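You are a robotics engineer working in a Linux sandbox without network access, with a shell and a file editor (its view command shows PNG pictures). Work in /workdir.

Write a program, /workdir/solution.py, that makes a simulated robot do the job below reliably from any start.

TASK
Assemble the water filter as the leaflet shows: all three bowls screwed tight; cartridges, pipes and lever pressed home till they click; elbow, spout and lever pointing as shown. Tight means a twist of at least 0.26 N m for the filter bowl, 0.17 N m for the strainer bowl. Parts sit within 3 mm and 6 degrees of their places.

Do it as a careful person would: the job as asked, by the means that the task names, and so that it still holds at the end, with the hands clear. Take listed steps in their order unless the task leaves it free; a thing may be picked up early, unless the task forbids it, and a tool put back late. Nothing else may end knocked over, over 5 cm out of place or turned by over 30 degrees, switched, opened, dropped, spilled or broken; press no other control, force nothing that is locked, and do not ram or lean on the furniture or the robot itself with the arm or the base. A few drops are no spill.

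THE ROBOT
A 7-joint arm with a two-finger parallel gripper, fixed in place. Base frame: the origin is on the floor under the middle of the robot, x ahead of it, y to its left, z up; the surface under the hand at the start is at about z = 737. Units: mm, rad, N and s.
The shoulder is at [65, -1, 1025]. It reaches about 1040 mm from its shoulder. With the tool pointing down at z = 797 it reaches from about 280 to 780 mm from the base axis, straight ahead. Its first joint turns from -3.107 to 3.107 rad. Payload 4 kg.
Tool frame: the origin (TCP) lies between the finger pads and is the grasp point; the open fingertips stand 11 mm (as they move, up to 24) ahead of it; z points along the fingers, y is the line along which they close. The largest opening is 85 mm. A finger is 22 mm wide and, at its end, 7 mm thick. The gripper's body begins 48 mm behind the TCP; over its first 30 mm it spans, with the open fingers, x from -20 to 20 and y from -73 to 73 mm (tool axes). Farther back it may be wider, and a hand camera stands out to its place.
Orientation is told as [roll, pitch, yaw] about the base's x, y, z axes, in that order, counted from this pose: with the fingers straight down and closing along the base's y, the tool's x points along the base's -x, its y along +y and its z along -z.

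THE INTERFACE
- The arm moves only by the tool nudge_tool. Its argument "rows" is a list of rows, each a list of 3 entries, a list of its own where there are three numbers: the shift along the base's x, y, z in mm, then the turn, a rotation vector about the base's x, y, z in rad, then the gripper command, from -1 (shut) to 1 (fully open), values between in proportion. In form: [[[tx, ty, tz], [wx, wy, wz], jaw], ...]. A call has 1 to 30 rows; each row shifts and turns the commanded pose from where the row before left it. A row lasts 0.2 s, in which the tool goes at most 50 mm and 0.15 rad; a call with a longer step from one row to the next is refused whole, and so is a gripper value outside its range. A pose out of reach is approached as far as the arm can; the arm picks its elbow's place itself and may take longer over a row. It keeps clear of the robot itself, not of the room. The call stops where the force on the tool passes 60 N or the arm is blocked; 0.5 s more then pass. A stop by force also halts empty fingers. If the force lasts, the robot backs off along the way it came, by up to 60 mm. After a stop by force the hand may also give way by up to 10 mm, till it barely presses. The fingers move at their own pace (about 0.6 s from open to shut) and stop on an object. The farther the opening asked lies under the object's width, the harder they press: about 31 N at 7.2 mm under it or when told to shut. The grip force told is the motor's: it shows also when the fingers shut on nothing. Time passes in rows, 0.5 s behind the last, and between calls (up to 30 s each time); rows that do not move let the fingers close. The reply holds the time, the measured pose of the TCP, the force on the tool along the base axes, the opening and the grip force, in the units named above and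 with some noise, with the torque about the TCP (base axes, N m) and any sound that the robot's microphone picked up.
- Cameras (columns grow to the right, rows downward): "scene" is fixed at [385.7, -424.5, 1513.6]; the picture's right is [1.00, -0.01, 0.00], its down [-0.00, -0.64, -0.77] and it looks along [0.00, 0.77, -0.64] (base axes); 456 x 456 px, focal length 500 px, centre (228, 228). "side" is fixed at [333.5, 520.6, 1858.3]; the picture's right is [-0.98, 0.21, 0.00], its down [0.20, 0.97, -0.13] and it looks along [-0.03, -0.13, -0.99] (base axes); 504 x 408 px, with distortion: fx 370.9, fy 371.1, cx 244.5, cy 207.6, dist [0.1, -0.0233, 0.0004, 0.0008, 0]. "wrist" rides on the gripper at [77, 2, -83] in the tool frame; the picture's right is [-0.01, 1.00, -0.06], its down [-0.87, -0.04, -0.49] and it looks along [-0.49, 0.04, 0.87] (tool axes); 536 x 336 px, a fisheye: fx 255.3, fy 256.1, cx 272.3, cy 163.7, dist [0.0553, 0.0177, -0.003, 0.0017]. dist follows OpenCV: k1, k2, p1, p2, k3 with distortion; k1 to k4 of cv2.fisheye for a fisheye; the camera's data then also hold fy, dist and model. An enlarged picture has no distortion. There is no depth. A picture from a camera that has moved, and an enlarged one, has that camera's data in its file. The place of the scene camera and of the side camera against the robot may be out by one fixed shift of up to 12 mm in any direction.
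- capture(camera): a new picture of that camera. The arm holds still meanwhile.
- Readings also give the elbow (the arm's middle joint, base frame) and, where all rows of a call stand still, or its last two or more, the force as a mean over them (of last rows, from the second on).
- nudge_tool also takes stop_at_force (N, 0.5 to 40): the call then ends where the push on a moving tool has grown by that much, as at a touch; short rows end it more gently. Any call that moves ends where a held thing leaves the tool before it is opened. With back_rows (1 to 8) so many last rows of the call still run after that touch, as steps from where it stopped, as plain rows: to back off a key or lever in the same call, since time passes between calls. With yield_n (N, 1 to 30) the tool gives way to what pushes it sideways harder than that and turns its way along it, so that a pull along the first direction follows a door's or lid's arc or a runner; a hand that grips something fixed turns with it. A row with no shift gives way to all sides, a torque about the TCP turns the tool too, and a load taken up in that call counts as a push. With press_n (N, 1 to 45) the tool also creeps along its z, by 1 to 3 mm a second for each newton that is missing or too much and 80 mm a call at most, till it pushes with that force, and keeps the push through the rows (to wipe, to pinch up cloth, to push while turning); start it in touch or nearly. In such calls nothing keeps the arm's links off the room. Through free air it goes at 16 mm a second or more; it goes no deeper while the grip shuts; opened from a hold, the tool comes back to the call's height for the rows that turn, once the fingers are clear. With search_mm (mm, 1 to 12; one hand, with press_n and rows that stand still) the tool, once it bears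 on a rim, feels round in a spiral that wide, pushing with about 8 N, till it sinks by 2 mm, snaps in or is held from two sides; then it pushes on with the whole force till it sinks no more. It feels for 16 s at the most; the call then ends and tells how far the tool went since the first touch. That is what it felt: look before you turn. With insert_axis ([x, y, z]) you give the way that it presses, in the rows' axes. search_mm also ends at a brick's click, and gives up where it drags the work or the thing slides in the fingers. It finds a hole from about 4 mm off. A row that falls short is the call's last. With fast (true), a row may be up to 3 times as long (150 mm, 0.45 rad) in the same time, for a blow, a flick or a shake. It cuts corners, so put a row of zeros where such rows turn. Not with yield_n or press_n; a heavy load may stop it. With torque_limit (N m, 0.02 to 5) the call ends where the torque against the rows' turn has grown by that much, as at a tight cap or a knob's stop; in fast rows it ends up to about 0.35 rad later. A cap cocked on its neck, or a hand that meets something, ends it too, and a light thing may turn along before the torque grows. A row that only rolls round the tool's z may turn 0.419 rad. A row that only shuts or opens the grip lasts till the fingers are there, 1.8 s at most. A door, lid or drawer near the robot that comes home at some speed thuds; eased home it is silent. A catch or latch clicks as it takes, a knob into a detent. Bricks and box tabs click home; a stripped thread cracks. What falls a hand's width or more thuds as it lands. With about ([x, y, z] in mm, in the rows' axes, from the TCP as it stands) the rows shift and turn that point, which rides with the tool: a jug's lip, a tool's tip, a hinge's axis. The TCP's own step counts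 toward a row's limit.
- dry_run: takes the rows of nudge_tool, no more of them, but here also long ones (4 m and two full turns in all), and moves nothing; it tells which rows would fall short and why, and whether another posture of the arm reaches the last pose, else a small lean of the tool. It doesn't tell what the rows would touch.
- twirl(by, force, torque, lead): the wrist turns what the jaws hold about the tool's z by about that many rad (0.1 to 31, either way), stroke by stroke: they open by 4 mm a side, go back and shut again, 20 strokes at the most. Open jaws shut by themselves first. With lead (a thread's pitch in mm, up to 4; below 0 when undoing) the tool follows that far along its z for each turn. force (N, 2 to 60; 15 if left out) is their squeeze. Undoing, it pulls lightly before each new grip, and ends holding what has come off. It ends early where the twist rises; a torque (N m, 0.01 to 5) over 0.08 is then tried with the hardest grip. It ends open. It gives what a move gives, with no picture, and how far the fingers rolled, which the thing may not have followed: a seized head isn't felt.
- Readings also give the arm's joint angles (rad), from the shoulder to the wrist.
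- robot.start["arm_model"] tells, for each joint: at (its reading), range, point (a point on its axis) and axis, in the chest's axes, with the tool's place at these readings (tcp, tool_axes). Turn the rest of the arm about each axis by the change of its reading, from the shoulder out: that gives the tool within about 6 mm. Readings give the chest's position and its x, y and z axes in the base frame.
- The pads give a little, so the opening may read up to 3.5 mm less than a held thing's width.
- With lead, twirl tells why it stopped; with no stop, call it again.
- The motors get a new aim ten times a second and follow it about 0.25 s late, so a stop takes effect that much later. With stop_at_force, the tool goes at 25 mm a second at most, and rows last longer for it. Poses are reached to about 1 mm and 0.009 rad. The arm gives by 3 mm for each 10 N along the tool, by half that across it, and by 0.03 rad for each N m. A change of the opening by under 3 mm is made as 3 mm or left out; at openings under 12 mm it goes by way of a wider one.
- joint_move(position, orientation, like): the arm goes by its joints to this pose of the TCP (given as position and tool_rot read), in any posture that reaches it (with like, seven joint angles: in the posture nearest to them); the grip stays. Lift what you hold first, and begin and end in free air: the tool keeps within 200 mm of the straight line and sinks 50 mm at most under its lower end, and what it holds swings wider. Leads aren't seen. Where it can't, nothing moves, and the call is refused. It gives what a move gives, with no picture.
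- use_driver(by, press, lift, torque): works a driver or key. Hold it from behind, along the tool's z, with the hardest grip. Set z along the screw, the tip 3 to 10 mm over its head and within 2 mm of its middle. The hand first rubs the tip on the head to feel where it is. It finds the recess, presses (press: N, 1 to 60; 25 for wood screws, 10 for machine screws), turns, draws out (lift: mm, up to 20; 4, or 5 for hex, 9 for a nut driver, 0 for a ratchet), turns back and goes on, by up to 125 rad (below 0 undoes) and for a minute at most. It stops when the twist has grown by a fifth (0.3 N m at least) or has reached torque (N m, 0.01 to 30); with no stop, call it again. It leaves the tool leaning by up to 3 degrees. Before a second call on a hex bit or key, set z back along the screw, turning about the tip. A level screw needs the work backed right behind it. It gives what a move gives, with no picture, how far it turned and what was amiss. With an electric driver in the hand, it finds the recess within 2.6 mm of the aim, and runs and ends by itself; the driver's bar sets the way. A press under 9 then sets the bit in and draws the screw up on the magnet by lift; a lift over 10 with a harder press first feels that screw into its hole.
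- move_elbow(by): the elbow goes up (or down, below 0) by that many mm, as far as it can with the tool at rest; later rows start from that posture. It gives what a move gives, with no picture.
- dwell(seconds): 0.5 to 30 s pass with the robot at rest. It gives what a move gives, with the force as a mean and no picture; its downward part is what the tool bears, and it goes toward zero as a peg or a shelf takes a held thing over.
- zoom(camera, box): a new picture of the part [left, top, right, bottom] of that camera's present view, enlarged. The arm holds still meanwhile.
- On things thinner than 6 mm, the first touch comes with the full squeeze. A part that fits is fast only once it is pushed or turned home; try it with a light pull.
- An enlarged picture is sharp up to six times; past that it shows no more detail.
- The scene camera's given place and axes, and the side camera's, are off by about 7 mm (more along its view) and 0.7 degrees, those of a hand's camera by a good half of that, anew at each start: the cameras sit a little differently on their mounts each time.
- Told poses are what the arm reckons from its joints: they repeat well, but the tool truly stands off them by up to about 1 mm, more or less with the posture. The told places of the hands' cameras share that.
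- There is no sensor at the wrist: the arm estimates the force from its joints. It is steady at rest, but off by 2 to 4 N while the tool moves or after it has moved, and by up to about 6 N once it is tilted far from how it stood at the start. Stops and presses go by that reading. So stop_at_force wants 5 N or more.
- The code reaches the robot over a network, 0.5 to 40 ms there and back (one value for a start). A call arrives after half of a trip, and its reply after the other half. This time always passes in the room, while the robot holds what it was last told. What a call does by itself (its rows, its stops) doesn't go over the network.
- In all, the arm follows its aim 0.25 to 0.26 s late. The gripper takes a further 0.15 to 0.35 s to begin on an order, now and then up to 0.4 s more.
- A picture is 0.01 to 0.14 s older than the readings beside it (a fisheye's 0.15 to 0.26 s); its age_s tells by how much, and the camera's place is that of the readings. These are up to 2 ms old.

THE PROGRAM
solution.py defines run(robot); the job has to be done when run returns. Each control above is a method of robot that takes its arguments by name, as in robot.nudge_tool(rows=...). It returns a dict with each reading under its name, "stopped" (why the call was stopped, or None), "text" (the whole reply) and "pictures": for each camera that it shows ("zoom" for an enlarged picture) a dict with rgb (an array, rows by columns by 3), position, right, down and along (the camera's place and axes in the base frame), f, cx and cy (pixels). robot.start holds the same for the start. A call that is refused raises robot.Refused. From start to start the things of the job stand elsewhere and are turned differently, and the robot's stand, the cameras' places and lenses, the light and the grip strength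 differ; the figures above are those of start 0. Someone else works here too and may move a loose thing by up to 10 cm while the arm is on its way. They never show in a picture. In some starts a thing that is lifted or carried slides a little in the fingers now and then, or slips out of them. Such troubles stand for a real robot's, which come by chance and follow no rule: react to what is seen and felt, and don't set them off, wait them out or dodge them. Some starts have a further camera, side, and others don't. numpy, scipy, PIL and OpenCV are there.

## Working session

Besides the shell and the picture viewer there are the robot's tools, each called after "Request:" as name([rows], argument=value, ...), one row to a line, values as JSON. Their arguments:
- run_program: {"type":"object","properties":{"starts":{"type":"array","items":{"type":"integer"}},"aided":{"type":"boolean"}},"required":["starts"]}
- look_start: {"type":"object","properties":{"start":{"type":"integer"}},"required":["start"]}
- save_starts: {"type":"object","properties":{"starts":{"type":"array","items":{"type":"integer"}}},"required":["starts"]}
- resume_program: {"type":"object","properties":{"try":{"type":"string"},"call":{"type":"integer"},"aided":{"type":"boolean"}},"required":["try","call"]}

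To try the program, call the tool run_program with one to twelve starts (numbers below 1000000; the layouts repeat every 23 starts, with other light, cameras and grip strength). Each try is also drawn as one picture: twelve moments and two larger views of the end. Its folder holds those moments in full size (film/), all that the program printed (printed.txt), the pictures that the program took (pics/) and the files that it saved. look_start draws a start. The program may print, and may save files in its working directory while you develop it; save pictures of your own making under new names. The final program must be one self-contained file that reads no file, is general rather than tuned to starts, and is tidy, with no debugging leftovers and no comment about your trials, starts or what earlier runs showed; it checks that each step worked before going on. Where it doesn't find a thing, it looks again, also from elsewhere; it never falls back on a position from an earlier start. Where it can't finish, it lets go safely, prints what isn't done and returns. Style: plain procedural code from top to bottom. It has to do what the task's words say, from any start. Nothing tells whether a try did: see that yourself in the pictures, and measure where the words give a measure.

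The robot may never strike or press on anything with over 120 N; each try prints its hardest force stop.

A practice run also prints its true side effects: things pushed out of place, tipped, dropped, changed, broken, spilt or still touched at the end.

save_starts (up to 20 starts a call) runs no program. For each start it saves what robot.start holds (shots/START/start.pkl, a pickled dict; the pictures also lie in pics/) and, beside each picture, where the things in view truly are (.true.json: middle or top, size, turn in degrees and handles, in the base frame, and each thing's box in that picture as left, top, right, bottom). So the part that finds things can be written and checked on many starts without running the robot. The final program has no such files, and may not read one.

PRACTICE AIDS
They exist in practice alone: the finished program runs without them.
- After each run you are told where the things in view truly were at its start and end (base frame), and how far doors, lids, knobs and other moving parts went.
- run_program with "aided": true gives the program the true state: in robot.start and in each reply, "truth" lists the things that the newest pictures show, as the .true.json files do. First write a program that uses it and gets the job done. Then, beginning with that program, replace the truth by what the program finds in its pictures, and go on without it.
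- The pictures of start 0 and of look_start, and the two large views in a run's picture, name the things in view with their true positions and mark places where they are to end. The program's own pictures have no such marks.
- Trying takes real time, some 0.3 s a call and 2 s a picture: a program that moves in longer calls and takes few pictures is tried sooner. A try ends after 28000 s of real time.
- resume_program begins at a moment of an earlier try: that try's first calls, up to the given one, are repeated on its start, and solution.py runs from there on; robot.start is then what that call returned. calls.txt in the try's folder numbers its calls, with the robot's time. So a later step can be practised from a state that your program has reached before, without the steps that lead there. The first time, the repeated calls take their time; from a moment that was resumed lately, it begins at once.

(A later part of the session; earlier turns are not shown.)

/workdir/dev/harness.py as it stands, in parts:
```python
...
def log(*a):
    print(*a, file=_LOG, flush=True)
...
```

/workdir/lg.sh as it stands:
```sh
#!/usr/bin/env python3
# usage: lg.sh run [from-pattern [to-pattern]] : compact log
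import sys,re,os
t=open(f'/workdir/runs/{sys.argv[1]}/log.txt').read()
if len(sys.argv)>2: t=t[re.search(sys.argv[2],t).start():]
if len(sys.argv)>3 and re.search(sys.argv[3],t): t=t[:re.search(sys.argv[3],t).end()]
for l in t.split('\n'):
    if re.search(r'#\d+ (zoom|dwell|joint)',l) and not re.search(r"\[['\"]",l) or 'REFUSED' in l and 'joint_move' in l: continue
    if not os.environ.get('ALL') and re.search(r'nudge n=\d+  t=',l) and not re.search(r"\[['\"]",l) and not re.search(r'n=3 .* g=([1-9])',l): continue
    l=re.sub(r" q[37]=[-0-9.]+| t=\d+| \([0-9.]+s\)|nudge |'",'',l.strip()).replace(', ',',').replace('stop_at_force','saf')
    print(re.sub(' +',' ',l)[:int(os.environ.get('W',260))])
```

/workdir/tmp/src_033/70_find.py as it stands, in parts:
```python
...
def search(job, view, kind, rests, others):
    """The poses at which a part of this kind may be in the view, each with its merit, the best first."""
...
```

```bash
cd /workdir; W=170 ./lg.sh 033_start77 '@275' 'STEP 0' 2>/dev/null | grep -vE "fit_any_way|place_manifold|^#" | cut -c1-130 | head -70; grep -h -B1 -A12 "push_from_above seal" runs/0{19,20,21,23,25,27}*/log.txt | grep -E "^> (examine|push)" | cut -c1-100 | head -40
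```

```text
@275
fit fit_near v[284,287,290] q=0.46 d=[-0. -0. 0.1] rot=[-0.02,0.0,0.0]
fit fit_near v[284,287,290] q=0.88 d=[-0. -0. 0.] rot=[-0.0,-0.0,-0.0]
> plan_moves seal ring 1 [(0.2,tilt 0 w 61,True)] @290
fit reach_for v[294] q=0.88 d=[-0.7 1.3 0. ] rot=[-0.0,-0.0,0.0]
fit see_in_hand v[299,300] q=0.85 d=[-0.1 0.3 0.8] rot=[-0.02,-0.0,0.0]
fit see_in_hand v[299,300] q=0.86 d=[-0.1 0.4 0.9] rot=[-0.02,-0.0,0.0]
fit see_in_hand v[304,305] q=0.86 d=[-0.4 0.2 -0.1] rot=[0.0,-0.0,0.0]
fit see_in_hand v[304,305] q=0.86 d=[-0.4 0.2 -0.2] rot=[0.0,-0.0,0.0]
> put_on_seat True foot [ 0.9 0.4 40.1] @311
fit examine v[316,319,320] q=0.72 d=[ 0.8 2.2 11.6] rot=[-0.09,0.58,2.75]
fit examine v[316,319,320] q=0.36 d=[-0.5 0.6 0.3] rot=[0.0,0.0,-0.0]
> examine seal ring 1 True off [-0.3 1.5] foot 51.1 tilt 23.8 yaw 130.7 @321
> push_from_above seal ring 1 False @327
fit examine v[330,333,334] q=0.61 d=[ 0.7 2.2 -0.5] rot=[-0.35,0.0,0.02]
fit examine v[330,333,334] q=0.40 d=[-0.4 0.7 0. ] rot=[-0.0,0.0,-0.0]
> examine seal ring 1 False off [-0.3 1.5] foot 51.1 tilt 23.8 yaw 130.7 @335
fit examine v[338,341,342] q=0.61 d=[0.8 2.2 0.5] rot=[-0.36,0.0,0.02]
fit examine v[338,341,342] q=0.39 d=[-0.6 0.6 -0. ] rot=[-0.0,0.0,-0.0]
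> examine seal ring 1 False off [-0.3 1.5] foot 51.1 tilt 23.8 yaw 130.7 @343
fit fit_near v[352,355,358] q=0.47 d=[-0.8 2.5 1.2] rot=[0.0,-0.0,0.1]
fit fit_near v[352,355,358] q=0.84 d=[-0. -0. 0.1] rot=[-0.0,-0.0,-0.0]
> plan_moves seal ring 1 [(0.2,tilt 0 w 61,True)] @358
fit reach_for v[362] q=0.76 d=[-0.4 1.2 -0. ] rot=[0.0,0.0,-0.0]
fit see_in_hand v[367,368] q=0.31 d=[ 0. -0.2 0.2] rot=[-0.0,-0.0,0.0]
fit see_in_hand v[367,368] q=0.37 d=[ 0.4 -9.1 14.8] rot=[0.24,0.01,-0.0]
fit see_in_hand v[367,368] q=0.47 d=[ -0.5 11.3 -17.1] rot=[1.04,0.04,-0.02]
> see_in_hand False @368
> give_up_for_lost None @369
fit examine v[372,375,376] q=0.70 d=[ 0.8 2.4 10.3] rot=[-0.17,0.43,2.29]
fit examine v[372,375,376] q=0.37 d=[-0.4 0.8 0.2] rot=[0.0,0.0,-0.0]
> examine seal ring 1 True off [-0.5 1.6] foot 48.7 tilt 21.2 yaw 133.3 @377
fit fit_near v[383,386,389] q=0.84 d=[ 0.1 -0.1 0.8] rot=[-0.04,0.0,0.02]
> plan_moves seal ring 1 [(0.2,tilt 0 w 61,True)] @389
fit reach_for v[393] q=0.81 d=[0.3 0.7 0. ] rot=[-0.0,0.0,-0.0]
fit see_in_hand v[398,399] q=0.30 d=[ 0.1 -0.1 0.2] rot=[-0.0,-0.0,0.0]
fit see_in_hand v[398,399] q=0.38 d=[ -0.5 12.2 -15. ] rot=[-0.24,-0.01,0.0]
fit see_in_hand v[398,399] q=0.42 d=[-0.7 15.3 -7.2] rot=[1.17,0.04,-0.02]
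> see_in_hand False @399
> give_up_for_lost None @400
fit examine v[403,406,407] q=0.73 d=[ 0. 2.3 10.4] rot=[-0.19,0.41,2.09]
fit examine v[403,406,407] q=0.37 d=[-0.5 1.2 0.1] rot=[0.0,0.0,-0.0]
> examine seal ring 1 True off [-1. 1.] foot 48.8 tilt 21.5 yaw 120.8 @408
> push_from_above seal ring 1 False @414
fit examine v[417,420,421] q=0.69 d=[ 0.1 2.3 -1.7] rot=[-0.35,0.02,0.35]
fit examine v[417,420,421] q=0.38 d=[-0.3 0.7 0.1] rot=[0.0,0.0,-0.0]
> examine seal ring 1 True off [-0.9 1.2] foot 47.3 tilt 19.8 yaw 141.3 @422
fit fit_near v[428,431,434] q=0.81 d=[ 0.1 0.5 -0.1] rot=[-0.04,-0.0,-0.06]
> plan_moves seal ring 1 [(0.2,tilt 0 w 61,True)] @434
fit reach_for v[438] q=0.82 d=[-0.3 0.1 0. ] rot=[-0.0,-0.0,0.0]
fit see_in_hand v[443,444] q=0.81 d=[-0.4 0.3 0. ] rot=[0.0,-0.0,0.0]
fit see_in_hand v[443,444] q=0.81 d=[-0.4 0.5 0.2] rot=[0.01,-0.0,0.0]
fit see_in_hand v[448,449] q=0.81 d=[-0.1 0.2 0.1] rot=[0.01,-0.0,0.0]
fit see_in_hand v[448,449] q=0.81 d=[-0.2 0.3 0.4] rot=[0.02,0.0,0.0]
> put_on_seat True foot [-0.3 -0.1 42.8] @455
fit examine v[460,463,464] q=0.75 d=[-0.4 -1.4 -5.6] rot=[-0.0,-0.01,-0.0]
fit examine v[460,463,464] q=0.53 d=[ 0.6 -0.8 0.3] rot=[0.0,0.0,0.0]
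> examine seal ring 1 True off [ 0.6 -1.2] foot 37.6 tilt 0.5 yaw -29.9 @465
STEP 0
> push_from_above seal ring 1 False @100
> examine seal ring 1 True off [-0.2  1. ] foot 33.7 tilt 0.6 yaw -60.7 @108
> push_from_above seal ring 2 False @147
> examine seal ring 2 True off [-0.1 -0.5] foot 34.3 tilt 1.0 yaw 164.9 @155
> push_from_above seal ring 2 False @144
> examine seal ring 2 True off [ 0.6 -0.2] foot 34.6 tilt 1.6 yaw -68.1 @152
> push_from_above seal ring 2 False @140
> examine seal ring 2 True off [-0.6 -1.2] foot 34.8 tilt 8.2 yaw -39.0 @148
> push_from_above seal ring 2 False @154
> examine seal ring 2 True off [ 0. -1.] foot 35.2 tilt 7.0 yaw -83.2 @162
> push_from_above seal ring 1 False @329
> examine seal ring 1 True off [0.3 0.5] foot 34.4 tilt 0.4 yaw -108.2 @337
> push_from_above seal ring 2 False @146
> examine seal ring 2 True off [ 0.3 -0.1] foot 35.6 tilt 8.3 yaw 135.4 @154
> push_from_above seal ring 2 False @160
> examine seal ring 2 True off [0.1 0. ] foot 36.0 tilt 1.0 yaw 135.4 @168grep: runs/023*/log.txt: No such file or directory
```

```bash
cd /workdir && W=170 ./lg.sh 033_start73 'checkpoint 10' 'STEP 10' 2>/dev/null | grep -vE "fit_any_way" | cut -c1-170 | head -90
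```

```text
checkpoint 10 828 real 4221
fit fit_near v[834,837] q=0.84 d=[0.3 1.1 0.2] rot=[0.0,-0.0,0.01]
> plan_moves tap lever [(0.3,tilt 0 w 22,True)] @837
fit reach_for v[841] q=0.87 d=[ 0.2 -0.7 -0. ] rot=[0.0,-0.0,-0.0]
#842 n=5 {saf: 9} p=[555.8,14.1,763.9] F=[-0.7,0.0,1.4] M=[0.22,-0.29,0.21] w=44.8 g=0.0 
#843 n=3 p=[556.2,13.9,764.0] F=[-0.27,-0.3,1.21] M=[0.09,-0.25,0.12] w=22.4 g=44.9 
#844 n=6 {saf: 12} p=[556.2,13.9,824.1] F=[-1.8,0.1,0.2] M=[0.0,-0.37,0.03] w=22.4 g=45.0 
fit see_in_hand v[848,849] q=0.82 d=[-0.1 -0.3 0.3] rot=[0.0,0.0,-0.0]
fit see_in_hand v[848,849] q=0.82 d=[-0.1 -0.3 0.3] rot=[0.0,0.0,-0.0]
fit place_manifold v[850,851] q=0.78 d=[ 0.7 0.5 -0. ] rot=[0.0,-0.0,0.0]
#852 n=2 {saf: 9} p=[537.9,156.1,818.3] F=[0.0,0.5,2.1] M=[0.16,-0.2,0.14] w=22.4 g=45.2 
#853 n=1 {saf: 9} p=[539.0,157.0,813.6] F=[-1.6,-0.7,1.6] M=[0.36,-0.45,0.18] w=22.4 g=45.1 
#854 n=10 {saf: 7} p=[538.2,157.2,804.1] F=[0.0,0.6,1.3] M=[0.17,-0.33,0.12] w=22.4 g=45.0 
> put_on_seat True foot [-0.4 0.1 43. ] @854
#855 n=3 p=[538.2,157.2,803.9] F=[-0.15,0.62,1.24] M=[0.17,-0.34,0.11] w=22.4 g=45.2 
#856 n=16 {saf: 40.0} p=[538.4,157.2,801.0] F=[-1.2,-0.8,26.8] M=[0.17,-0.23,0.09] w=22.4 g=44.8 
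#857 n=8 {saf: 24.44} p=[538.4,157.3,794.6] F=[0.1,-1.1,29.0] M=[0.32,-0.25,0.17] w=22.4 g=44.9 
> press False @858
fit place_manifold v[868] q=0.87 d=[-0.2 -0.2 0. ] rot=[0.0,-0.0,0.0]
fit examine v[863,866,867] q=0.86 d=[-0.9 1.3 1.2] rot=[0.0,0.0,-0.14]
> examine tap lever True off [0.1 0.1] foot 40.3 tilt 0.2 yaw -98.3 @868
fit reach_for v[872] q=0.85 d=[-0.1 -0. 0. ] rot=[0.0,-0.0,0.0]
#873 n=6 {saf: 9} p=[537.9,156.2,800.8] F=[-0.2,-1.4,2.3] M=[0.3,-0.17,0.18] w=45.2 g=0.1 
#874 n=3 p=[538.4,156.3,801.1] F=[0.67,-1.14,1.81] M=[0.22,-0.03,0.22] w=22.0 g=45.4 
#875 n=3 {torque_limit: 0.6} p=[538.3,156.3,802.8] F=[0.1,0.0,0.8] M=[0.06,-0.21,0.22] w=22.0 g=45.3 
fit see_in_hand v[877,878] q=0.82 d=[ 0.2 -0.1 0.1] rot=[0.0,0.0,-0.0]
fit see_in_hand v[877,878] q=0.82 d=[ 0.3 -0.1 0.2] rot=[0.0,-0.0,-0.0]
#879 n=3 p=[538.2,156.3,802.8] F=[0.14,-0.04,0.85] M=[0.07,-0.2,0.22] w=22.0 g=45.3 
#880 n=15 {saf: 40.0} p=[538.0,156.4,800.5] F=[-1.9,-0.8,24.8] M=[0.18,-0.04,0.24] w=22.0 g=44.9 
#881 n=8 {saf: 26.05} p=[538.0,156.6,795.2] F=[-2.5,1.4,30.1] M=[0.04,-0.21,0.25] w=22.4 g=44.1 
> press False @882
> point_and_press tap lever False @884
fit place_manifold v[892] q=0.87 d=[-0.1 -0.3 0. ] rot=[0.0,-0.0,-0.0]
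fit examine v[887,890,891] q=0.85 d=[-0.8 1.2 1.1] rot=[0.0,0.0,-0.11]
> examine tap lever True off [-0.3 0.1] foot 40.1 tilt 0.2 yaw -96.2 @892
fit reach_for v[896] q=0.86 d=[ 0.2 0.1 -0. ] rot=[0.0,-0.0,-0.0]
#897 n=6 {saf: 9} p=[538.3,156.1,800.9] F=[-1.3,-1.4,1.5] M=[0.26,-0.49,0.09] w=44.8 g=0.1 
#898 n=3 p=[538.3,156.1,801.2] F=[-1.32,-1.44,1.68] M=[0.27,-0.49,0.09] w=22.0 g=44.9 
#899 n=2 {torque_limit: 0.6} p=[538.0,155.9,803.6] F=[-0.7,0.0,0.9] M=[0.19,-0.35,0.23] w=22.0 g=45.7 
fit see_in_hand v[901,902] q=0.81 d=[ 0.1 -0.3 0.2] rot=[0.0,-0.0,-0.0]
fit see_in_hand v[901,902] q=0.81 d=[ 0.2 -0.3 0.2] rot=[0.0,-0.0,-0.0]
#903 n=3 p=[538.0,156.0,803.9] F=[-0.47,-0.18,1.0] M=[0.19,-0.34,0.22] w=22.0 g=45.3 
#904 n=16 {saf: 40.0} p=[537.9,156.1,800.8] F=[-2.4,-0.6,25.5] M=[0.13,-0.14,0.27] w=22.0 g=45.0 
#905 n=8 {saf: 25.5} p=[538.0,156.3,795.1] F=[-1.4,-0.3,30.8] M=[0.34,-0.09,0.22] w=22.4 g=43.7 
> press False @906
> point_and_press tap lever False @908
fit place_manifold v[916] q=0.87 d=[ 0. 0.2 -0. ] rot=[0.0,-0.0,0.0]
fit examine v[911,914,915] q=0.86 d=[-0.8 1.4 0.9] rot=[0.0,0.0,-0.15]
> examine tap lever True off [0.2 0.2] foot 39.9 tilt 0.3 yaw -98.9 @916
fit reach_for v[920] q=0.85 d=[ 0.1 -0.3 0. ] rot=[0.0,-0.0,0.0]
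#921 n=5 {saf: 9} p=[538.6,156.2,800.9] F=[-0.7,-0.5,1.4] M=[0.18,-0.28,0.22] w=44.8 g=0.1 
#922 n=3 p=[538.5,156.4,801.0] F=[-0.64,-0.67,1.68] M=[0.21,-0.24,0.25] w=22.0 g=45.5 
#923 n=3 {torque_limit: 0.6} p=[538.3,156.8,804.2] F=[-0.2,-0.6,0.8] M=[0.3,-0.19,0.09] w=22.0 g=45.0 
fit see_in_hand v[925,926] q=0.81 d=[ 0. -0. 0.2] rot=[0.0,-0.0,-0.0]
fit see_in_hand v[925,926] q=0.81 d=[0.1 0. 0.2] rot=[0.0,-0.0,-0.0]
#927 n=3 p=[538.3,156.8,804.0] F=[0.0,-0.42,0.81] M=[0.3,-0.18,0.1] w=22.0 g=44.9 
#928 n=16 {saf: 40.0} p=[537.9,156.8,800.5] F=[-1.9,0.1,26.4] M=[0.11,-0.13,0.16] w=22.0 g=45.7 
#929 n=8 {saf: 24.410000000000004} p=[537.7,156.7,794.9] F=[0.5,-0.3,31.9] M=[0.2,-0.1,0.09] w=22.4 g=43.8 
> press False @930
> point_and_press tap lever False @932
fit place_manifold v[940] q=0.88 d=[ 0.1 -0.1 0. ] rot=[0.0,-0.0,0.0]
fit examine v[935,938,939] q=0.86 d=[-1.1 1.6 0.9] rot=[0.0,0.0,-0.19]
> examine tap lever True off [0.2 0. ] foot 39.9 tilt 0.2 yaw -101.4 @940
fit reach_for v[944] q=0.86 d=[-0.2 -0. 0. ] rot=[0.0,-0.0,0.0]
#945 n=6 {saf: 9} p=[538.6,155.9,800.5] F=[-1.3,0.1,0.5] M=[0.28,-0.43,0.03] w=44.8 g=0.1 
#946 n=3 p=[538.5,156.2,800.8] F=[-0.85,-0.18,0.4] M=[0.4,-0.28,0.06] w=22.0 g=45.7 
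#947 n=3 {torque_limit: 0.6} p=[538.2,156.4,803.7] F=[-1.5,0.4,0.9] M=[0.21,-0.44,-0.01] w=22.0 g=45.6 
fit see_in_hand v[949,950] q=0.81 d=[ 0.3 -0.1 0.1] rot=[-0.0,-0.0,-0.0]
fit see_in_hand v[949,950] q=0.81 d=[ 0.4 -0. 0.2] rot=[-0.0,-0.0,-0.0]
#951 n=3 p=[538.1,156.4,803.4] F=[-1.06,0.48,0.81] M=[0.22,-0.43,0.0] w=22.0 g=45.2 
#952 n=15 {saf: 40.0} p=[538.2,156.2,800.3] F=[-4.4,-1.3,23.2] M=[0.24,-0.35,0.05] w=22.0 g=45.3 
#953 n=8 {saf: 27.610000000000003} p=[538.3,156.5,795.2] F=[-1.6,-0.2,31.1] M=[0.2,-0.1,0.0] w=22.4 g=44.1 
> press False @954
> point_and_press tap lever False @956
fit place_manifold v[964] q=0.88 d=[ 0. 0.1 -0. ] rot=[0.0,0.0,-0.0]
fit examine v[959,962,963] q=0.86 d=[-0.7 1.2 0.8] rot=[0.0,0.0,-0.12]
> examine tap lever True off [-0.1 0.3] foot 39.8 tilt 0.2 yaw -96.8 @964
fit reach_for v[968] q=0.86 d=[-0.1 -0.1 0. ] rot=[-0.0,-0.0,0.0]
#969 n=5 {saf: 9} p=[538.5,156.3,801.2] F=[-0.3,-0.2,0.3] M=[0.13,-0.2,0.19] w=44.8 g=0.1 
#970 n=3 p=[538.5,157.3,801.1] F=[0.91,0.06,0.05] M=[0.05,0.01,0.09] w=22.0 g=44.8 
#971 n=2 {torque_limit: 0.6} p=[538.6,157.0,803.7] F=[-0.1,-0.4,0.6] M=[0.11,-0.14,0.24] w=22.0 g=45.4 
fit see_in_hand v[973,974] q=0.82 d=[ 0.2 -0.7 0.4] rot=[-0.0,-0.0,0.05]
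fit see_in_hand v[973,974] q=0.82 d=[ 0.2 -0.7 0.4] rot=[-0.0,-0.0,0.05]
#975 n=1 {torque_limit: 0.6} p=[538.5,157.6,803.7] F=[1.0,0.3,0.2] M=[-0.03,0.02,0.18] w=22.0 g=45.1 
fit see_in_hand v[977,978] q=0.83 d=[-0. 0.1 0.1] rot=[-0.0,-0.0,0.01]
fit see_in_hand v[977,978] q=0.83 d=[0. 0.1 0.2] rot=[-0.0,-0.0,0.01]
#979 n=3 p=[538.5,157.6,803.7] F=[0.99,0.36,0.19] M=[-0.04,0.02,0.18] w=22.0 g=45.0 
#980 n=16 {saf: 40.0} p=[538.4,157.5,800.4] F=[-1.8,-0.7,24.6] M=[0.06,-0.01,0.15] w=22.0 g=45.5 
#981 n=8 {saf: 25.589999999999996} p=[538.2,157.7,794.6] F=[1.3,-0.4,29.6] M=[0.15,-0.15,0.19] w=22.0 g=42.9 
> press False @982
```

```bash
cd /workdir; cat dev/pointer.py; python - <<'P'
import glob,re
for step,name in ((9,'inlet elbow'),(10,'tap lever')):
  print(name)
  for f in sorted(glob.glob('runs/02[0157]_*/log.txt')+glob.glob('runs/033_*/log.txt')):
    t=open(f).read()
    if 'checkpoint %d '%step not in t: continue
    t=t.split('checkpoint %d '%step)[1].split('STEP')[0]
    out=[]
    for l in t.splitlines():
        if l.startswith('> examine'):
            m=re.search(r'(True|False).*foot (\S+) tilt (\S+) yaw (\S+)',l); y=(float(m[4])-(180 if step==9 else -90)+180)%360-180
            out.append('(%s %.1f%s)'%(m[2],y,'' if m[1]=='True' else '?'))
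        elif l.startswith('> push_from'): out[-1:]=['PUSH'+l.split()[-2][0]] if out[-1][0]=='p' else out[-1:]+['PUSH-']
        elif l.startswith('> press'): out.append('p'+l.split()[2][0])
        elif l.startswith('> point_and'): out.append('turn')
    print(f[5:8],f.split('start')[1][:2],' '.join(out)[:110], end=' | ' if len(out)<=2 else '\n')
  print()
P
```

```text
exec(open('dev/lib.py').read())
import re
step=int(sys.argv[1]); name={9:'inlet elbow',10:'tap lever'}[step]; want={9:180,10:-90}[step]
for d in sorted(glob.glob('runs/02[0157]_*')+glob.glob('runs/02[89]_*')+glob.glob('runs/03*')):
    run=os.path.basename(d); t=open(d+'/log.txt').read()
    if f'checkpoint {step} ' not in t: continue
    t=t[t.index(f'checkpoint {step} '):]; t=t[:t.find(f'STEP {step}')]
    job=J(run,step); kind=job.kinds[name]; F={tuple(f[1]):f for f in reversed(fits(run)) if f[0]=='see_in_hand'}
    last=None; out=''
    for l in t.split('\n'):
        m=re.match(r'  fit see_in_hand v\[(.*?)\]',l)
        if m: last=tuple(int(x) for x in m[1].split(','))
        if l.startswith('> press'): out+=' press'+l.split()[2][0]
        if l.startswith('> push_from'): out+=' above'
        m=re.match(r'> examine .* yaw (\S+)',l)
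        if m:
            if last in F:
                f=F[last]; vs=V(run,*last); w=f[2]; hold_=inverse(w)@vs[0].tool
                n=[]
                for v in vs:
                    p=outline(kind,w,v.pose[:3,3])[0]; p=p[p[:,0]>20*job.scale]; n.append('%d/%d'%(shows(v,carry(w,p),[],6).sum(),len(p)))
                out+=' [h11 %.2f tilt %.0f %s]'%(abs(hold_[1,1]),np.degrees(angle_between(hold_[:3,2],-Z)),' '.join(n)); last=None
            out+=' E%.1f'%((float(m[1])-want+180)%360-180)
    print(run,out[:170])
inlet elbow
020 46 (34.7 51.0) pT turn (33.2 -0.1)
020 47 (34.9 -0.4) pT turn (33.5 -1.1)
020 48 (34.1 91.9) pT turn (33.2 -1.6)
020 49 (34.5 110.3) pT turn (33.2 1.0)
020 50 (34.5 109.4) pT turn (32.7 -0.9)
020 51 (34.1 91.0) pT turn (33.1 0.4)
020 52 (35.0 107.5) pT turn (33.6 -0.3)
020 53 (34.5 112.7) pT turn (33.5 -0.3)
020 54 (34.7 60.4) pT turn (33.3 0.2)
020 55 (35.4 0.9) pT turn (34.1 0.6)
020 56 (35.1 75.9) pT turn (32.8 0.1)
020 57 (34.8 73.0) pT turn (33.5 0.2)
021 12 (34.3 92.0) pT turn (33.8 -0.9)
021 13 (34.0 0.4) pT turn (32.8 -0.2)
021 14 (34.3 74.3) pT turn (33.0 -0.2)
021 15 (35.0 -132.5) pT turn (33.1 0.7)
021 16 (35.2 5.4) pT turn (33.1 -0.2)
021 17 (35.2 142.9) pT turn (33.8 -0.4)
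021 18 (35.1 126.5) pT turn (32.8 -0.1)
021 19 (34.8 1.0) pT turn (33.7 1.0)
021 21 (35.0 -1.7) pT turn (34.0 -0.9)
021 22 (34.0 -134.9) pT turn (32.9 -0.1)
021 69 (34.1 52.0) pT turn (33.3 0.2)
025 31 (34.6 2.7) pT turn (33.1 -0.5)
025 32 (34.6 89.7) pT turn (33.9 0.4)
025 33 (34.1 6.4) pT turn (32.8 -0.5)
025 34 (34.4 75.0) pT turn (33.0 0.1)
025 35 (33.9 104.7) pT turn (33.2 -0.2)
025 36 (34.6 86.9) pT turn (33.4 -4.0)
025 37 (35.4 75.6) pT turn (33.5 0.4)
025 38 (34.4 152.6) pT turn (34.1 0.0)
025 39 (34.0 7.5) pT turn (32.5 0.7)
025 40 (35.4 100.3) pT turn (33.8 -0.4)
025 41 (34.6 -149.0) pT turn (33.3 1.4)
025 43 (34.9 3.8) pT turn (33.5 0.8)
027 58 (34.6 95.8) turn (34.4 0.7) PUSHT (33.0 0.5)
027 59 (35.3 90.1) turn (35.1 -2.2) PUSHT (33.7 -2.3)
027 60 (34.7 47.9) turn (34.6 6.0) pT turn (33.0 0.8)
027 61 (35.0 149.2) turn (35.0 0.2) PUSHT (33.6 0.3)
027 62 (34.0 8.2) turn (34.8 1.3) PUSHT (33.9 1.3)
027 63 (35.2 104.5) turn (33.6 -0.2) PUSHT (34.1 -0.3)
027 65 (34.7 -1.7) turn (35.0 1.1) PUSHT (33.4 1.1)
027 66 (34.9 3.3) turn (35.1 1.9) PUSHT (34.1 2.0)
027 67 (34.5 -0.4) turn (34.5 -2.7) PUSHT (33.2 -2.8)
027 68 (34.9 88.9) turn (34.2 -2.2) PUSHT (33.5 -2.4)
027 70 (34.6 2.8) turn (34.3 1.0) PUSHT (33.3 1.1)
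033 71 (34.5 0.8) pT turn (33.3 -0.6)
033 72 (35.0 106.7) pT turn (33.2 -1.5)
033 73 (35.6 0.6) pF turn (35.2 -1.9) PUSHT (34.1 -2.1)
033 74 (34.0 88.6) pT turn (32.4 0.0)
033 75  | 033 76 (35.0 98.5) pT turn (33.3 -0.2)
033 78 (35.2 2.0) pT turn (33.3 -0.1)
033 79 (34.7 -66.9) pT turn (33.7 0.0)
033 80 (33.4 76.9) pT turn (32.6 0.1)
033 81 (34.7 98.7) pT turn (33.6 0.1)
033 82 (35.1 0.1) pT turn (34.2 0.2)

tap lever
020 46 pT (39.6 0.3) | 020 47 (40.0 58.4) pT turn (38.8 -0.8)
020 48 pF (40.3 0.7) PUSHT (39.2 0.8)
020 49 pT (38.9 -1.5) | 020 50 pT (38.7 -1.1) | 020 51 pT (39.8 -0.6) | 020 52 pT (39.4 -0.6) | 020 53 pT (39.5 -0.2) | 020 54 pT (39.1 0.2) | 020 55 pT (39.2 0.0) | 020 56 pT (39.2 0.0) | 020 57 (40.6 -72.6) turn (40.7 1.4) PUSHT (39.7 1.5)
021 12 pT (39.8 -1.0) | 021 13 pF (40.9 -1.3) PUSHT (39.4 -1.4)
021 14 pT (39.2 -0.1) | 021 15 (40.7 -15.3) pT turn (39.1 1.3)
021 16 pT (39.3 0.2) | 021 17 (40.9 28.6) pT turn (39.3 1.1)
021 18 pF (39.7 -0.3) | 021 19 pT (39.4 0.0) | 021 21 (41.1 1.4) pT turn (39.5 0.0)
021 22 pT (39.1 -0.7) | 021 69 pT (39.0 0.5) | 025 31 pT (39.3 -0.1) | 025 32 pT (39.8 -0.4) | 025 33 pT (39.4 -0.2) | 025 34 (40.7 -87.9) turn (41.1 0.0) PUSHT (39.4 0.2)
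025 35 pT (39.2 -0.3) | 025 36 pT (39.6 -0.4) | 025 37 pT (38.9 0.5) | 025 38 pT (39.3 -0.1) | 025 39 pT (38.7 0.4) | 025 40 pT (39.3 -0.2) | 025 41 pT (39.3 -0.5) | 025 43 pF (40.7 -0.6) PUSHT (39.3 -0.5)
027 58 pT (40.1 -1.0) | 027 59 pT (39.7 -0.4) | 027 60 pT (39.3 0.9) | 027 61 pT (39.3 -0.4) | 027 62 pT (39.1 0.3) | 027 63 pT (39.4 -0.3) | 027 65 pT (39.8 5.8) turn (39.1 5.8) turn (40.7 6.0) turn (40.0 5.8) turn (39.8 5.9) pF turn (40.0 5.9) turn (39.7 5.
027 66 pT (39.8 -0.5) | 027 67 (40.5 1.6) pT turn (39.0 0.9)
027 68 pT (39.4 -0.6) | 027 70 (40.8 60.6) pT turn (39.3 1.3)
033 71 pT (39.5 0.1) | 033 72 pT (39.3 0.1) | 033 73 pF (40.3 -8.3) pF turn (40.1 -6.2) pF turn (39.9 -8.9) pF turn (39.9 -11.4) pF turn (39.8 -6.8) pF turn (40.2 
033 74 pT (39.2 -1.0) | 033 76 pT (39.7 -0.3) | 033 78 pT (39.3 -0.5) | 033 79 pT (39.1 0.1) | 033 80 (40.2 -74.0) turn (40.5 3.1) PUSHT (39.2 2.8)
033 81 pT (40.3 -0.5) | 033 82 pT (40.0 -0.5) | 
```

```bash
cd /workdir && python - <<'P'
import glob,re
for f in sorted(glob.glob('runs/019_*/log.txt')+glob.glob('runs/02[01578]_*/log.txt')+glob.glob('runs/033_*/log.txt')):
    L=open(f).read().splitlines(); plan=''; n=0
    for i,l in enumerate(L):
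        if l.startswith('> plan_moves'): plan=l[13:]
        if l.startswith('> grasp') and 'False' in l:
            n+=1
            if n>3: continue
            why='reach' if L[i-1].startswith('> reach_for') else re.findall(r' w=\S+ g=\S+',' '.join(L[i-3:i-2]))
            if why=='reach': why+=' '+('travel' if 'travel' in L[i-2] else 'q' if 'fit reach' in L[i-2] else 'bump')
            print(f[5:16],plan[:60],why)
P
python - <<'P'
import glob,re
for step in (8,11):
  for f in sorted(glob.glob('/workdir/runs/027_*/log.txt')+glob.glob('/workdir/runs/033_*/log.txt')):
    t=open(f).read()
    if 'checkpoint %d '%step not in t: continue
    t=t.split('checkpoint %d '%step)[1].split('STEP')[0]
    out=[]
    for l in t.splitlines():
        if l.startswith('> examine'):
            m=re.search(r'(True|False).*foot (\S+) tilt (\S+) yaw (\S+)',l); y=(float(m[4])+90)%180-90
            out.append('(%s %.1f%s)'%(m[2],y,'' if m[1]=='True' else '?'))
        elif l.startswith('> push_from'): out[-1:]=['PUSH'+l.split()[-2][0]] if out[-1][0]=='p' else out[-1:]+['PUSH-']
        elif l.startswith('> press'): out.append('p'+l.split()[2][0])
        elif l.startswith('> point_and'): out.append('turn')
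    print(f.split('start')[1][:2],' '.join(out)[:110], end=' | ')
  print()
P
```

```text
019_start10 inlet elbow [(2.1, 'tilt 60 w 45', True)] @1007 [' w=35.8 g=0.3']
019_start11 white cartridge [(0.7, 'tilt 60 w 32', True)] @382 reach bump
019_start11 strainer gauze [(5.1, 'tilt 90 w 46', False)] @905 [' w=40.7 g=0.1']
019_start11 strainer gauze [(3.0, 'tilt 90 w 46', False)] @1030 reach q
019_start25 black cartridge [(0.0, 'tilt 0 w 32', True)] @272 reach q
019_start26 filter bowl 1 [(4.6, 'tilt 130 w 53', False)] @433 reach q
019_start26 link pipe [(2.4, 'tilt 30 w 67', False)] @1628 reach q
019_start26 curved spout [(1.2, 'tilt 30 w 12', True)] @1835 reach q
019_start6/ strainer bowl [(5.3, 'tilt 105 w 38', False)] @968 reach q
019_start6/ strainer bowl [(2.9, 'tilt 70 w 38', True)] @984 reach q
019_start6/ strainer bowl [(3.0, 'tilt 70 w 38', True)] @1000 reach q
019_start9/ link pipe [(2.8, 'tilt 30 w 68', True)] @1468 reach q
019_start9/ link pipe [(1.1, 'tilt 15 w 12', True)] @1481 [' w=2.6 g=0.1']
019_start9/ link pipe [(1.6, 'tilt 30 w 12', True)] @1498 [' w=3.6 g=0.1']
020_start49 black cartridge [(0.9, 'tilt 60 w 31', True)] @187 reach q
020_start50 strainer bowl [(4.6, 'tilt 75 w 35', False)] @423 reach q
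020_start51 black cartridge [(0.8, 'tilt 45 w 32', True)] @187 reach q
020_start56 strainer bowl [(1.6, 'tilt 60 w 36', True)] @469 reach q
020_start56 inlet elbow [(3.5, 'tilt 105 w 45', False)] @639 [' w=26.9 g=1.8']
020_start56 inlet elbow [(4.1, 'tilt 105 w 45', False)] @656 [' w=35.9 g=0.9']
025_start35 black cartridge [(1.1, 'tilt 60 w 29', True)] @182 reach q
025_start41 white cartridge [(0.8, 'tilt 60 w 30', True)] @146 reach bump
027_start59 strainer bowl [(3.1, 'tilt 70 w 35', True)] @427 reach q
027_start65 filter bowl 1 [(2.3, 'tilt 90 w 57', True)] @228 reach q
033_start75 inlet elbow [(5.0, 'tilt 90 w 11', False)] @655 [' w=15.6 g=56.8']
033_start75 inlet elbow [(4.8, 'tilt 90 w 11', False)] @673 [' w=15.6 g=56.6']
033_start75 inlet elbow [(4.6, 'tilt 90 w 11', False)] @690 [' w=15.6 g=56.5']
033_start76 black cartridge [(0.6, 'tilt 75 w 33', True)] @206 reach q
58 (34.4 0.0) turn (34.2 0.3) PUSHT (33.3 0.4) | 59 (35.1 0.1) turn (35.1 0.3) PUSHT (33.7 0.3) | 60 (36.5 -0.1) turn (35.7 -0.2) PUSHT (35.5 -0.3) | 61 (34.5 0.5) turn (34.5 0.3) PUSHT (33.4 0.3) | 62 (35.0 -0.1) turn (35.8 0.2) PUSHT (33.4 -0.1) | 63 (34.6 0.5) turn (34.4 -0.1) PUSHT (33.5 0.1) | 65 (34.5 0.3) PUSHT (33.9 0.3) | 66 (34.2 0.1) PUSHT (33.1 0.4) | 67 (34.7 0.0) PUSHT (33.7 0.3) | 68 (34.5 -0.1) PUSHT (33.2 0.3) | 70 (34.5 -0.1) PUSHT (33.3 0.3) | 71 (34.2 0.3) pT turn (33.0 -0.1) | 72 pT (33.1 -0.1) | 73 (34.8 -0.5) pT turn (32.9 0.5) | 74 (33.6 0.0) pT turn (32.7 0.3) | 75 pT (33.0 0.0) | 76 pT (33.6 0.3) | 78 (35.0 0.1) pT turn (33.3 0.2) | 79 (34.2 0.1) pT turn (33.1 0.5) | 80 pT (33.1 0.5) | 81 (35.0 0.6) pT turn (33.8 0.5) | 82 (34.1 0.2) pT turn (33.6 0.4) | 
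58 (35.6 -1.2) PUSHT (33.9 -1.4) | 59 (34.7 -0.3) PUSHT (33.6 -0.6) | 60 (34.4 0.6) PUSHT (34.0 0.1) | 61 (34.5 -0.4) turn (34.6 -0.1) PUSHT (33.7 -0.1) | 62 (33.6 0.0) PUSHT (33.7 0.3) | 63 (34.6 -0.2) PUSHT (33.8 -0.4) | 66 (35.0 0.5) PUSHT (33.8 -0.7) | 67 (34.7 -0.1) PUSHT (34.3 -1.1) | 68 (34.5 -1.2) PUSHT (33.4 -1.3) | 70 (34.3 -0.9) PUSHT (33.2 -1.0) | 71 (34.0 0.7) pT turn (32.8 -0.1) | 72 (33.7 1.4) pT turn (32.8 -0.7) | 74 pT (32.9 -0.1) | 76 pT (33.7 -0.4) | 78 pT (33.5 0.7) | 79 pT (33.3 -0.2) | 80 pT (33.0 0.5) | 81 pT (35.1 -0.8) | 82 pT (33.6 -1.5) | 
```

```bash
cd /workdir && python dev/story.py 033 | sed -E 's/T\([^)]*\) ?//g' | grep -E "==|!|lost|MOVED|FORCE|pressF|push|NOPLAN|FAIL|left|refind" | cut -c1-260
```

```text
== 033_start71
== 033_start72
3 ok @181  P0.9 put pressF E41.4/2 pressT push E32.7/0
10 ok @707 MOVED4 P0.6 put pressT E39.3/0
== 033_start73
1 ok @103  P0.4 lost P0.4 put E33.0/0
9 ok @687  p6.6 lay p4.8 lay P1.3 put E35.6/0 pressF pp E35.2/1 pressT push E34.1/0
10 FAIL @828  P0.3 put pressF E40.3/0 pressF pp E40.1/0 pressF pp E39.9/0 pressF pp E39.9/0 pressF pp E39.8/0 pressF pp E40.2/0 pressF pp E39.5/0 pressF pp E40.0/0 pressF pp E39.8/0 pressF pp E40.0/0 pressF pp E39.8/0 pressF pp E40.2/0 pressF pp E40.2/0 pressF
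== 033_start74
== 033_start75
5 ok @342  P0.3 #362left lost P0.4 put E43.2/0 screwT E37.7/0
9 FAIL @646  p5.0 g! p4.8 g! p4.6 g! p4.5 g! iiiiiiiiii p4.6 g! iiiiiiiiiii p4.5 g! iiiiiiiiiii p4.5 g! iiiiiiiiiii p4.6 g! iiiiiiiiiii p4.7 g! iiiiiiiiiii p4.7 g! iiiiiiiiiii p4.8 g! iiiiiiiiiii p4.4 g! iiiiiiiiiii p4.4 g! iiiiiiiiii p4.7 g!
== 033_start76
3 ok @197  P0.6 reach! g! P0.8 put pressT E33.1/0
== 033_start77
0 FAIL @54  P0.3 put E43.2/17 push E! E! P0.2 put E53.4/23 push E! E! P0.9 put! lay P0.1 put E! E! P0.2 put E51.1/23 push E! E! P0.2 lost E48.7/21 P0.2 lost E48.8/21 push E47.3/19 P0.2 put E37.6/0
== 033_start78
3 ok @178  P2.2 put pressF E39.8/1 pressT push E32.7/1
== 033_start79
2 ok @140  P1.7 put pressF E41.8/0 pressT push E32.8/0
9 ok @646  p4.4 lay P1.3 #699left lost P1.7 put E34.7/0 pressT pp E33.7/0
== 033_start80
10 ok @653  P2.8 put E40.2/0 pp E40.5/0 pressT push E39.2/0
== 033_start81
9 ok @584 MOVED4 P1.9 put E34.7/0 pressT pp E33.6/0
== 033_start82
```

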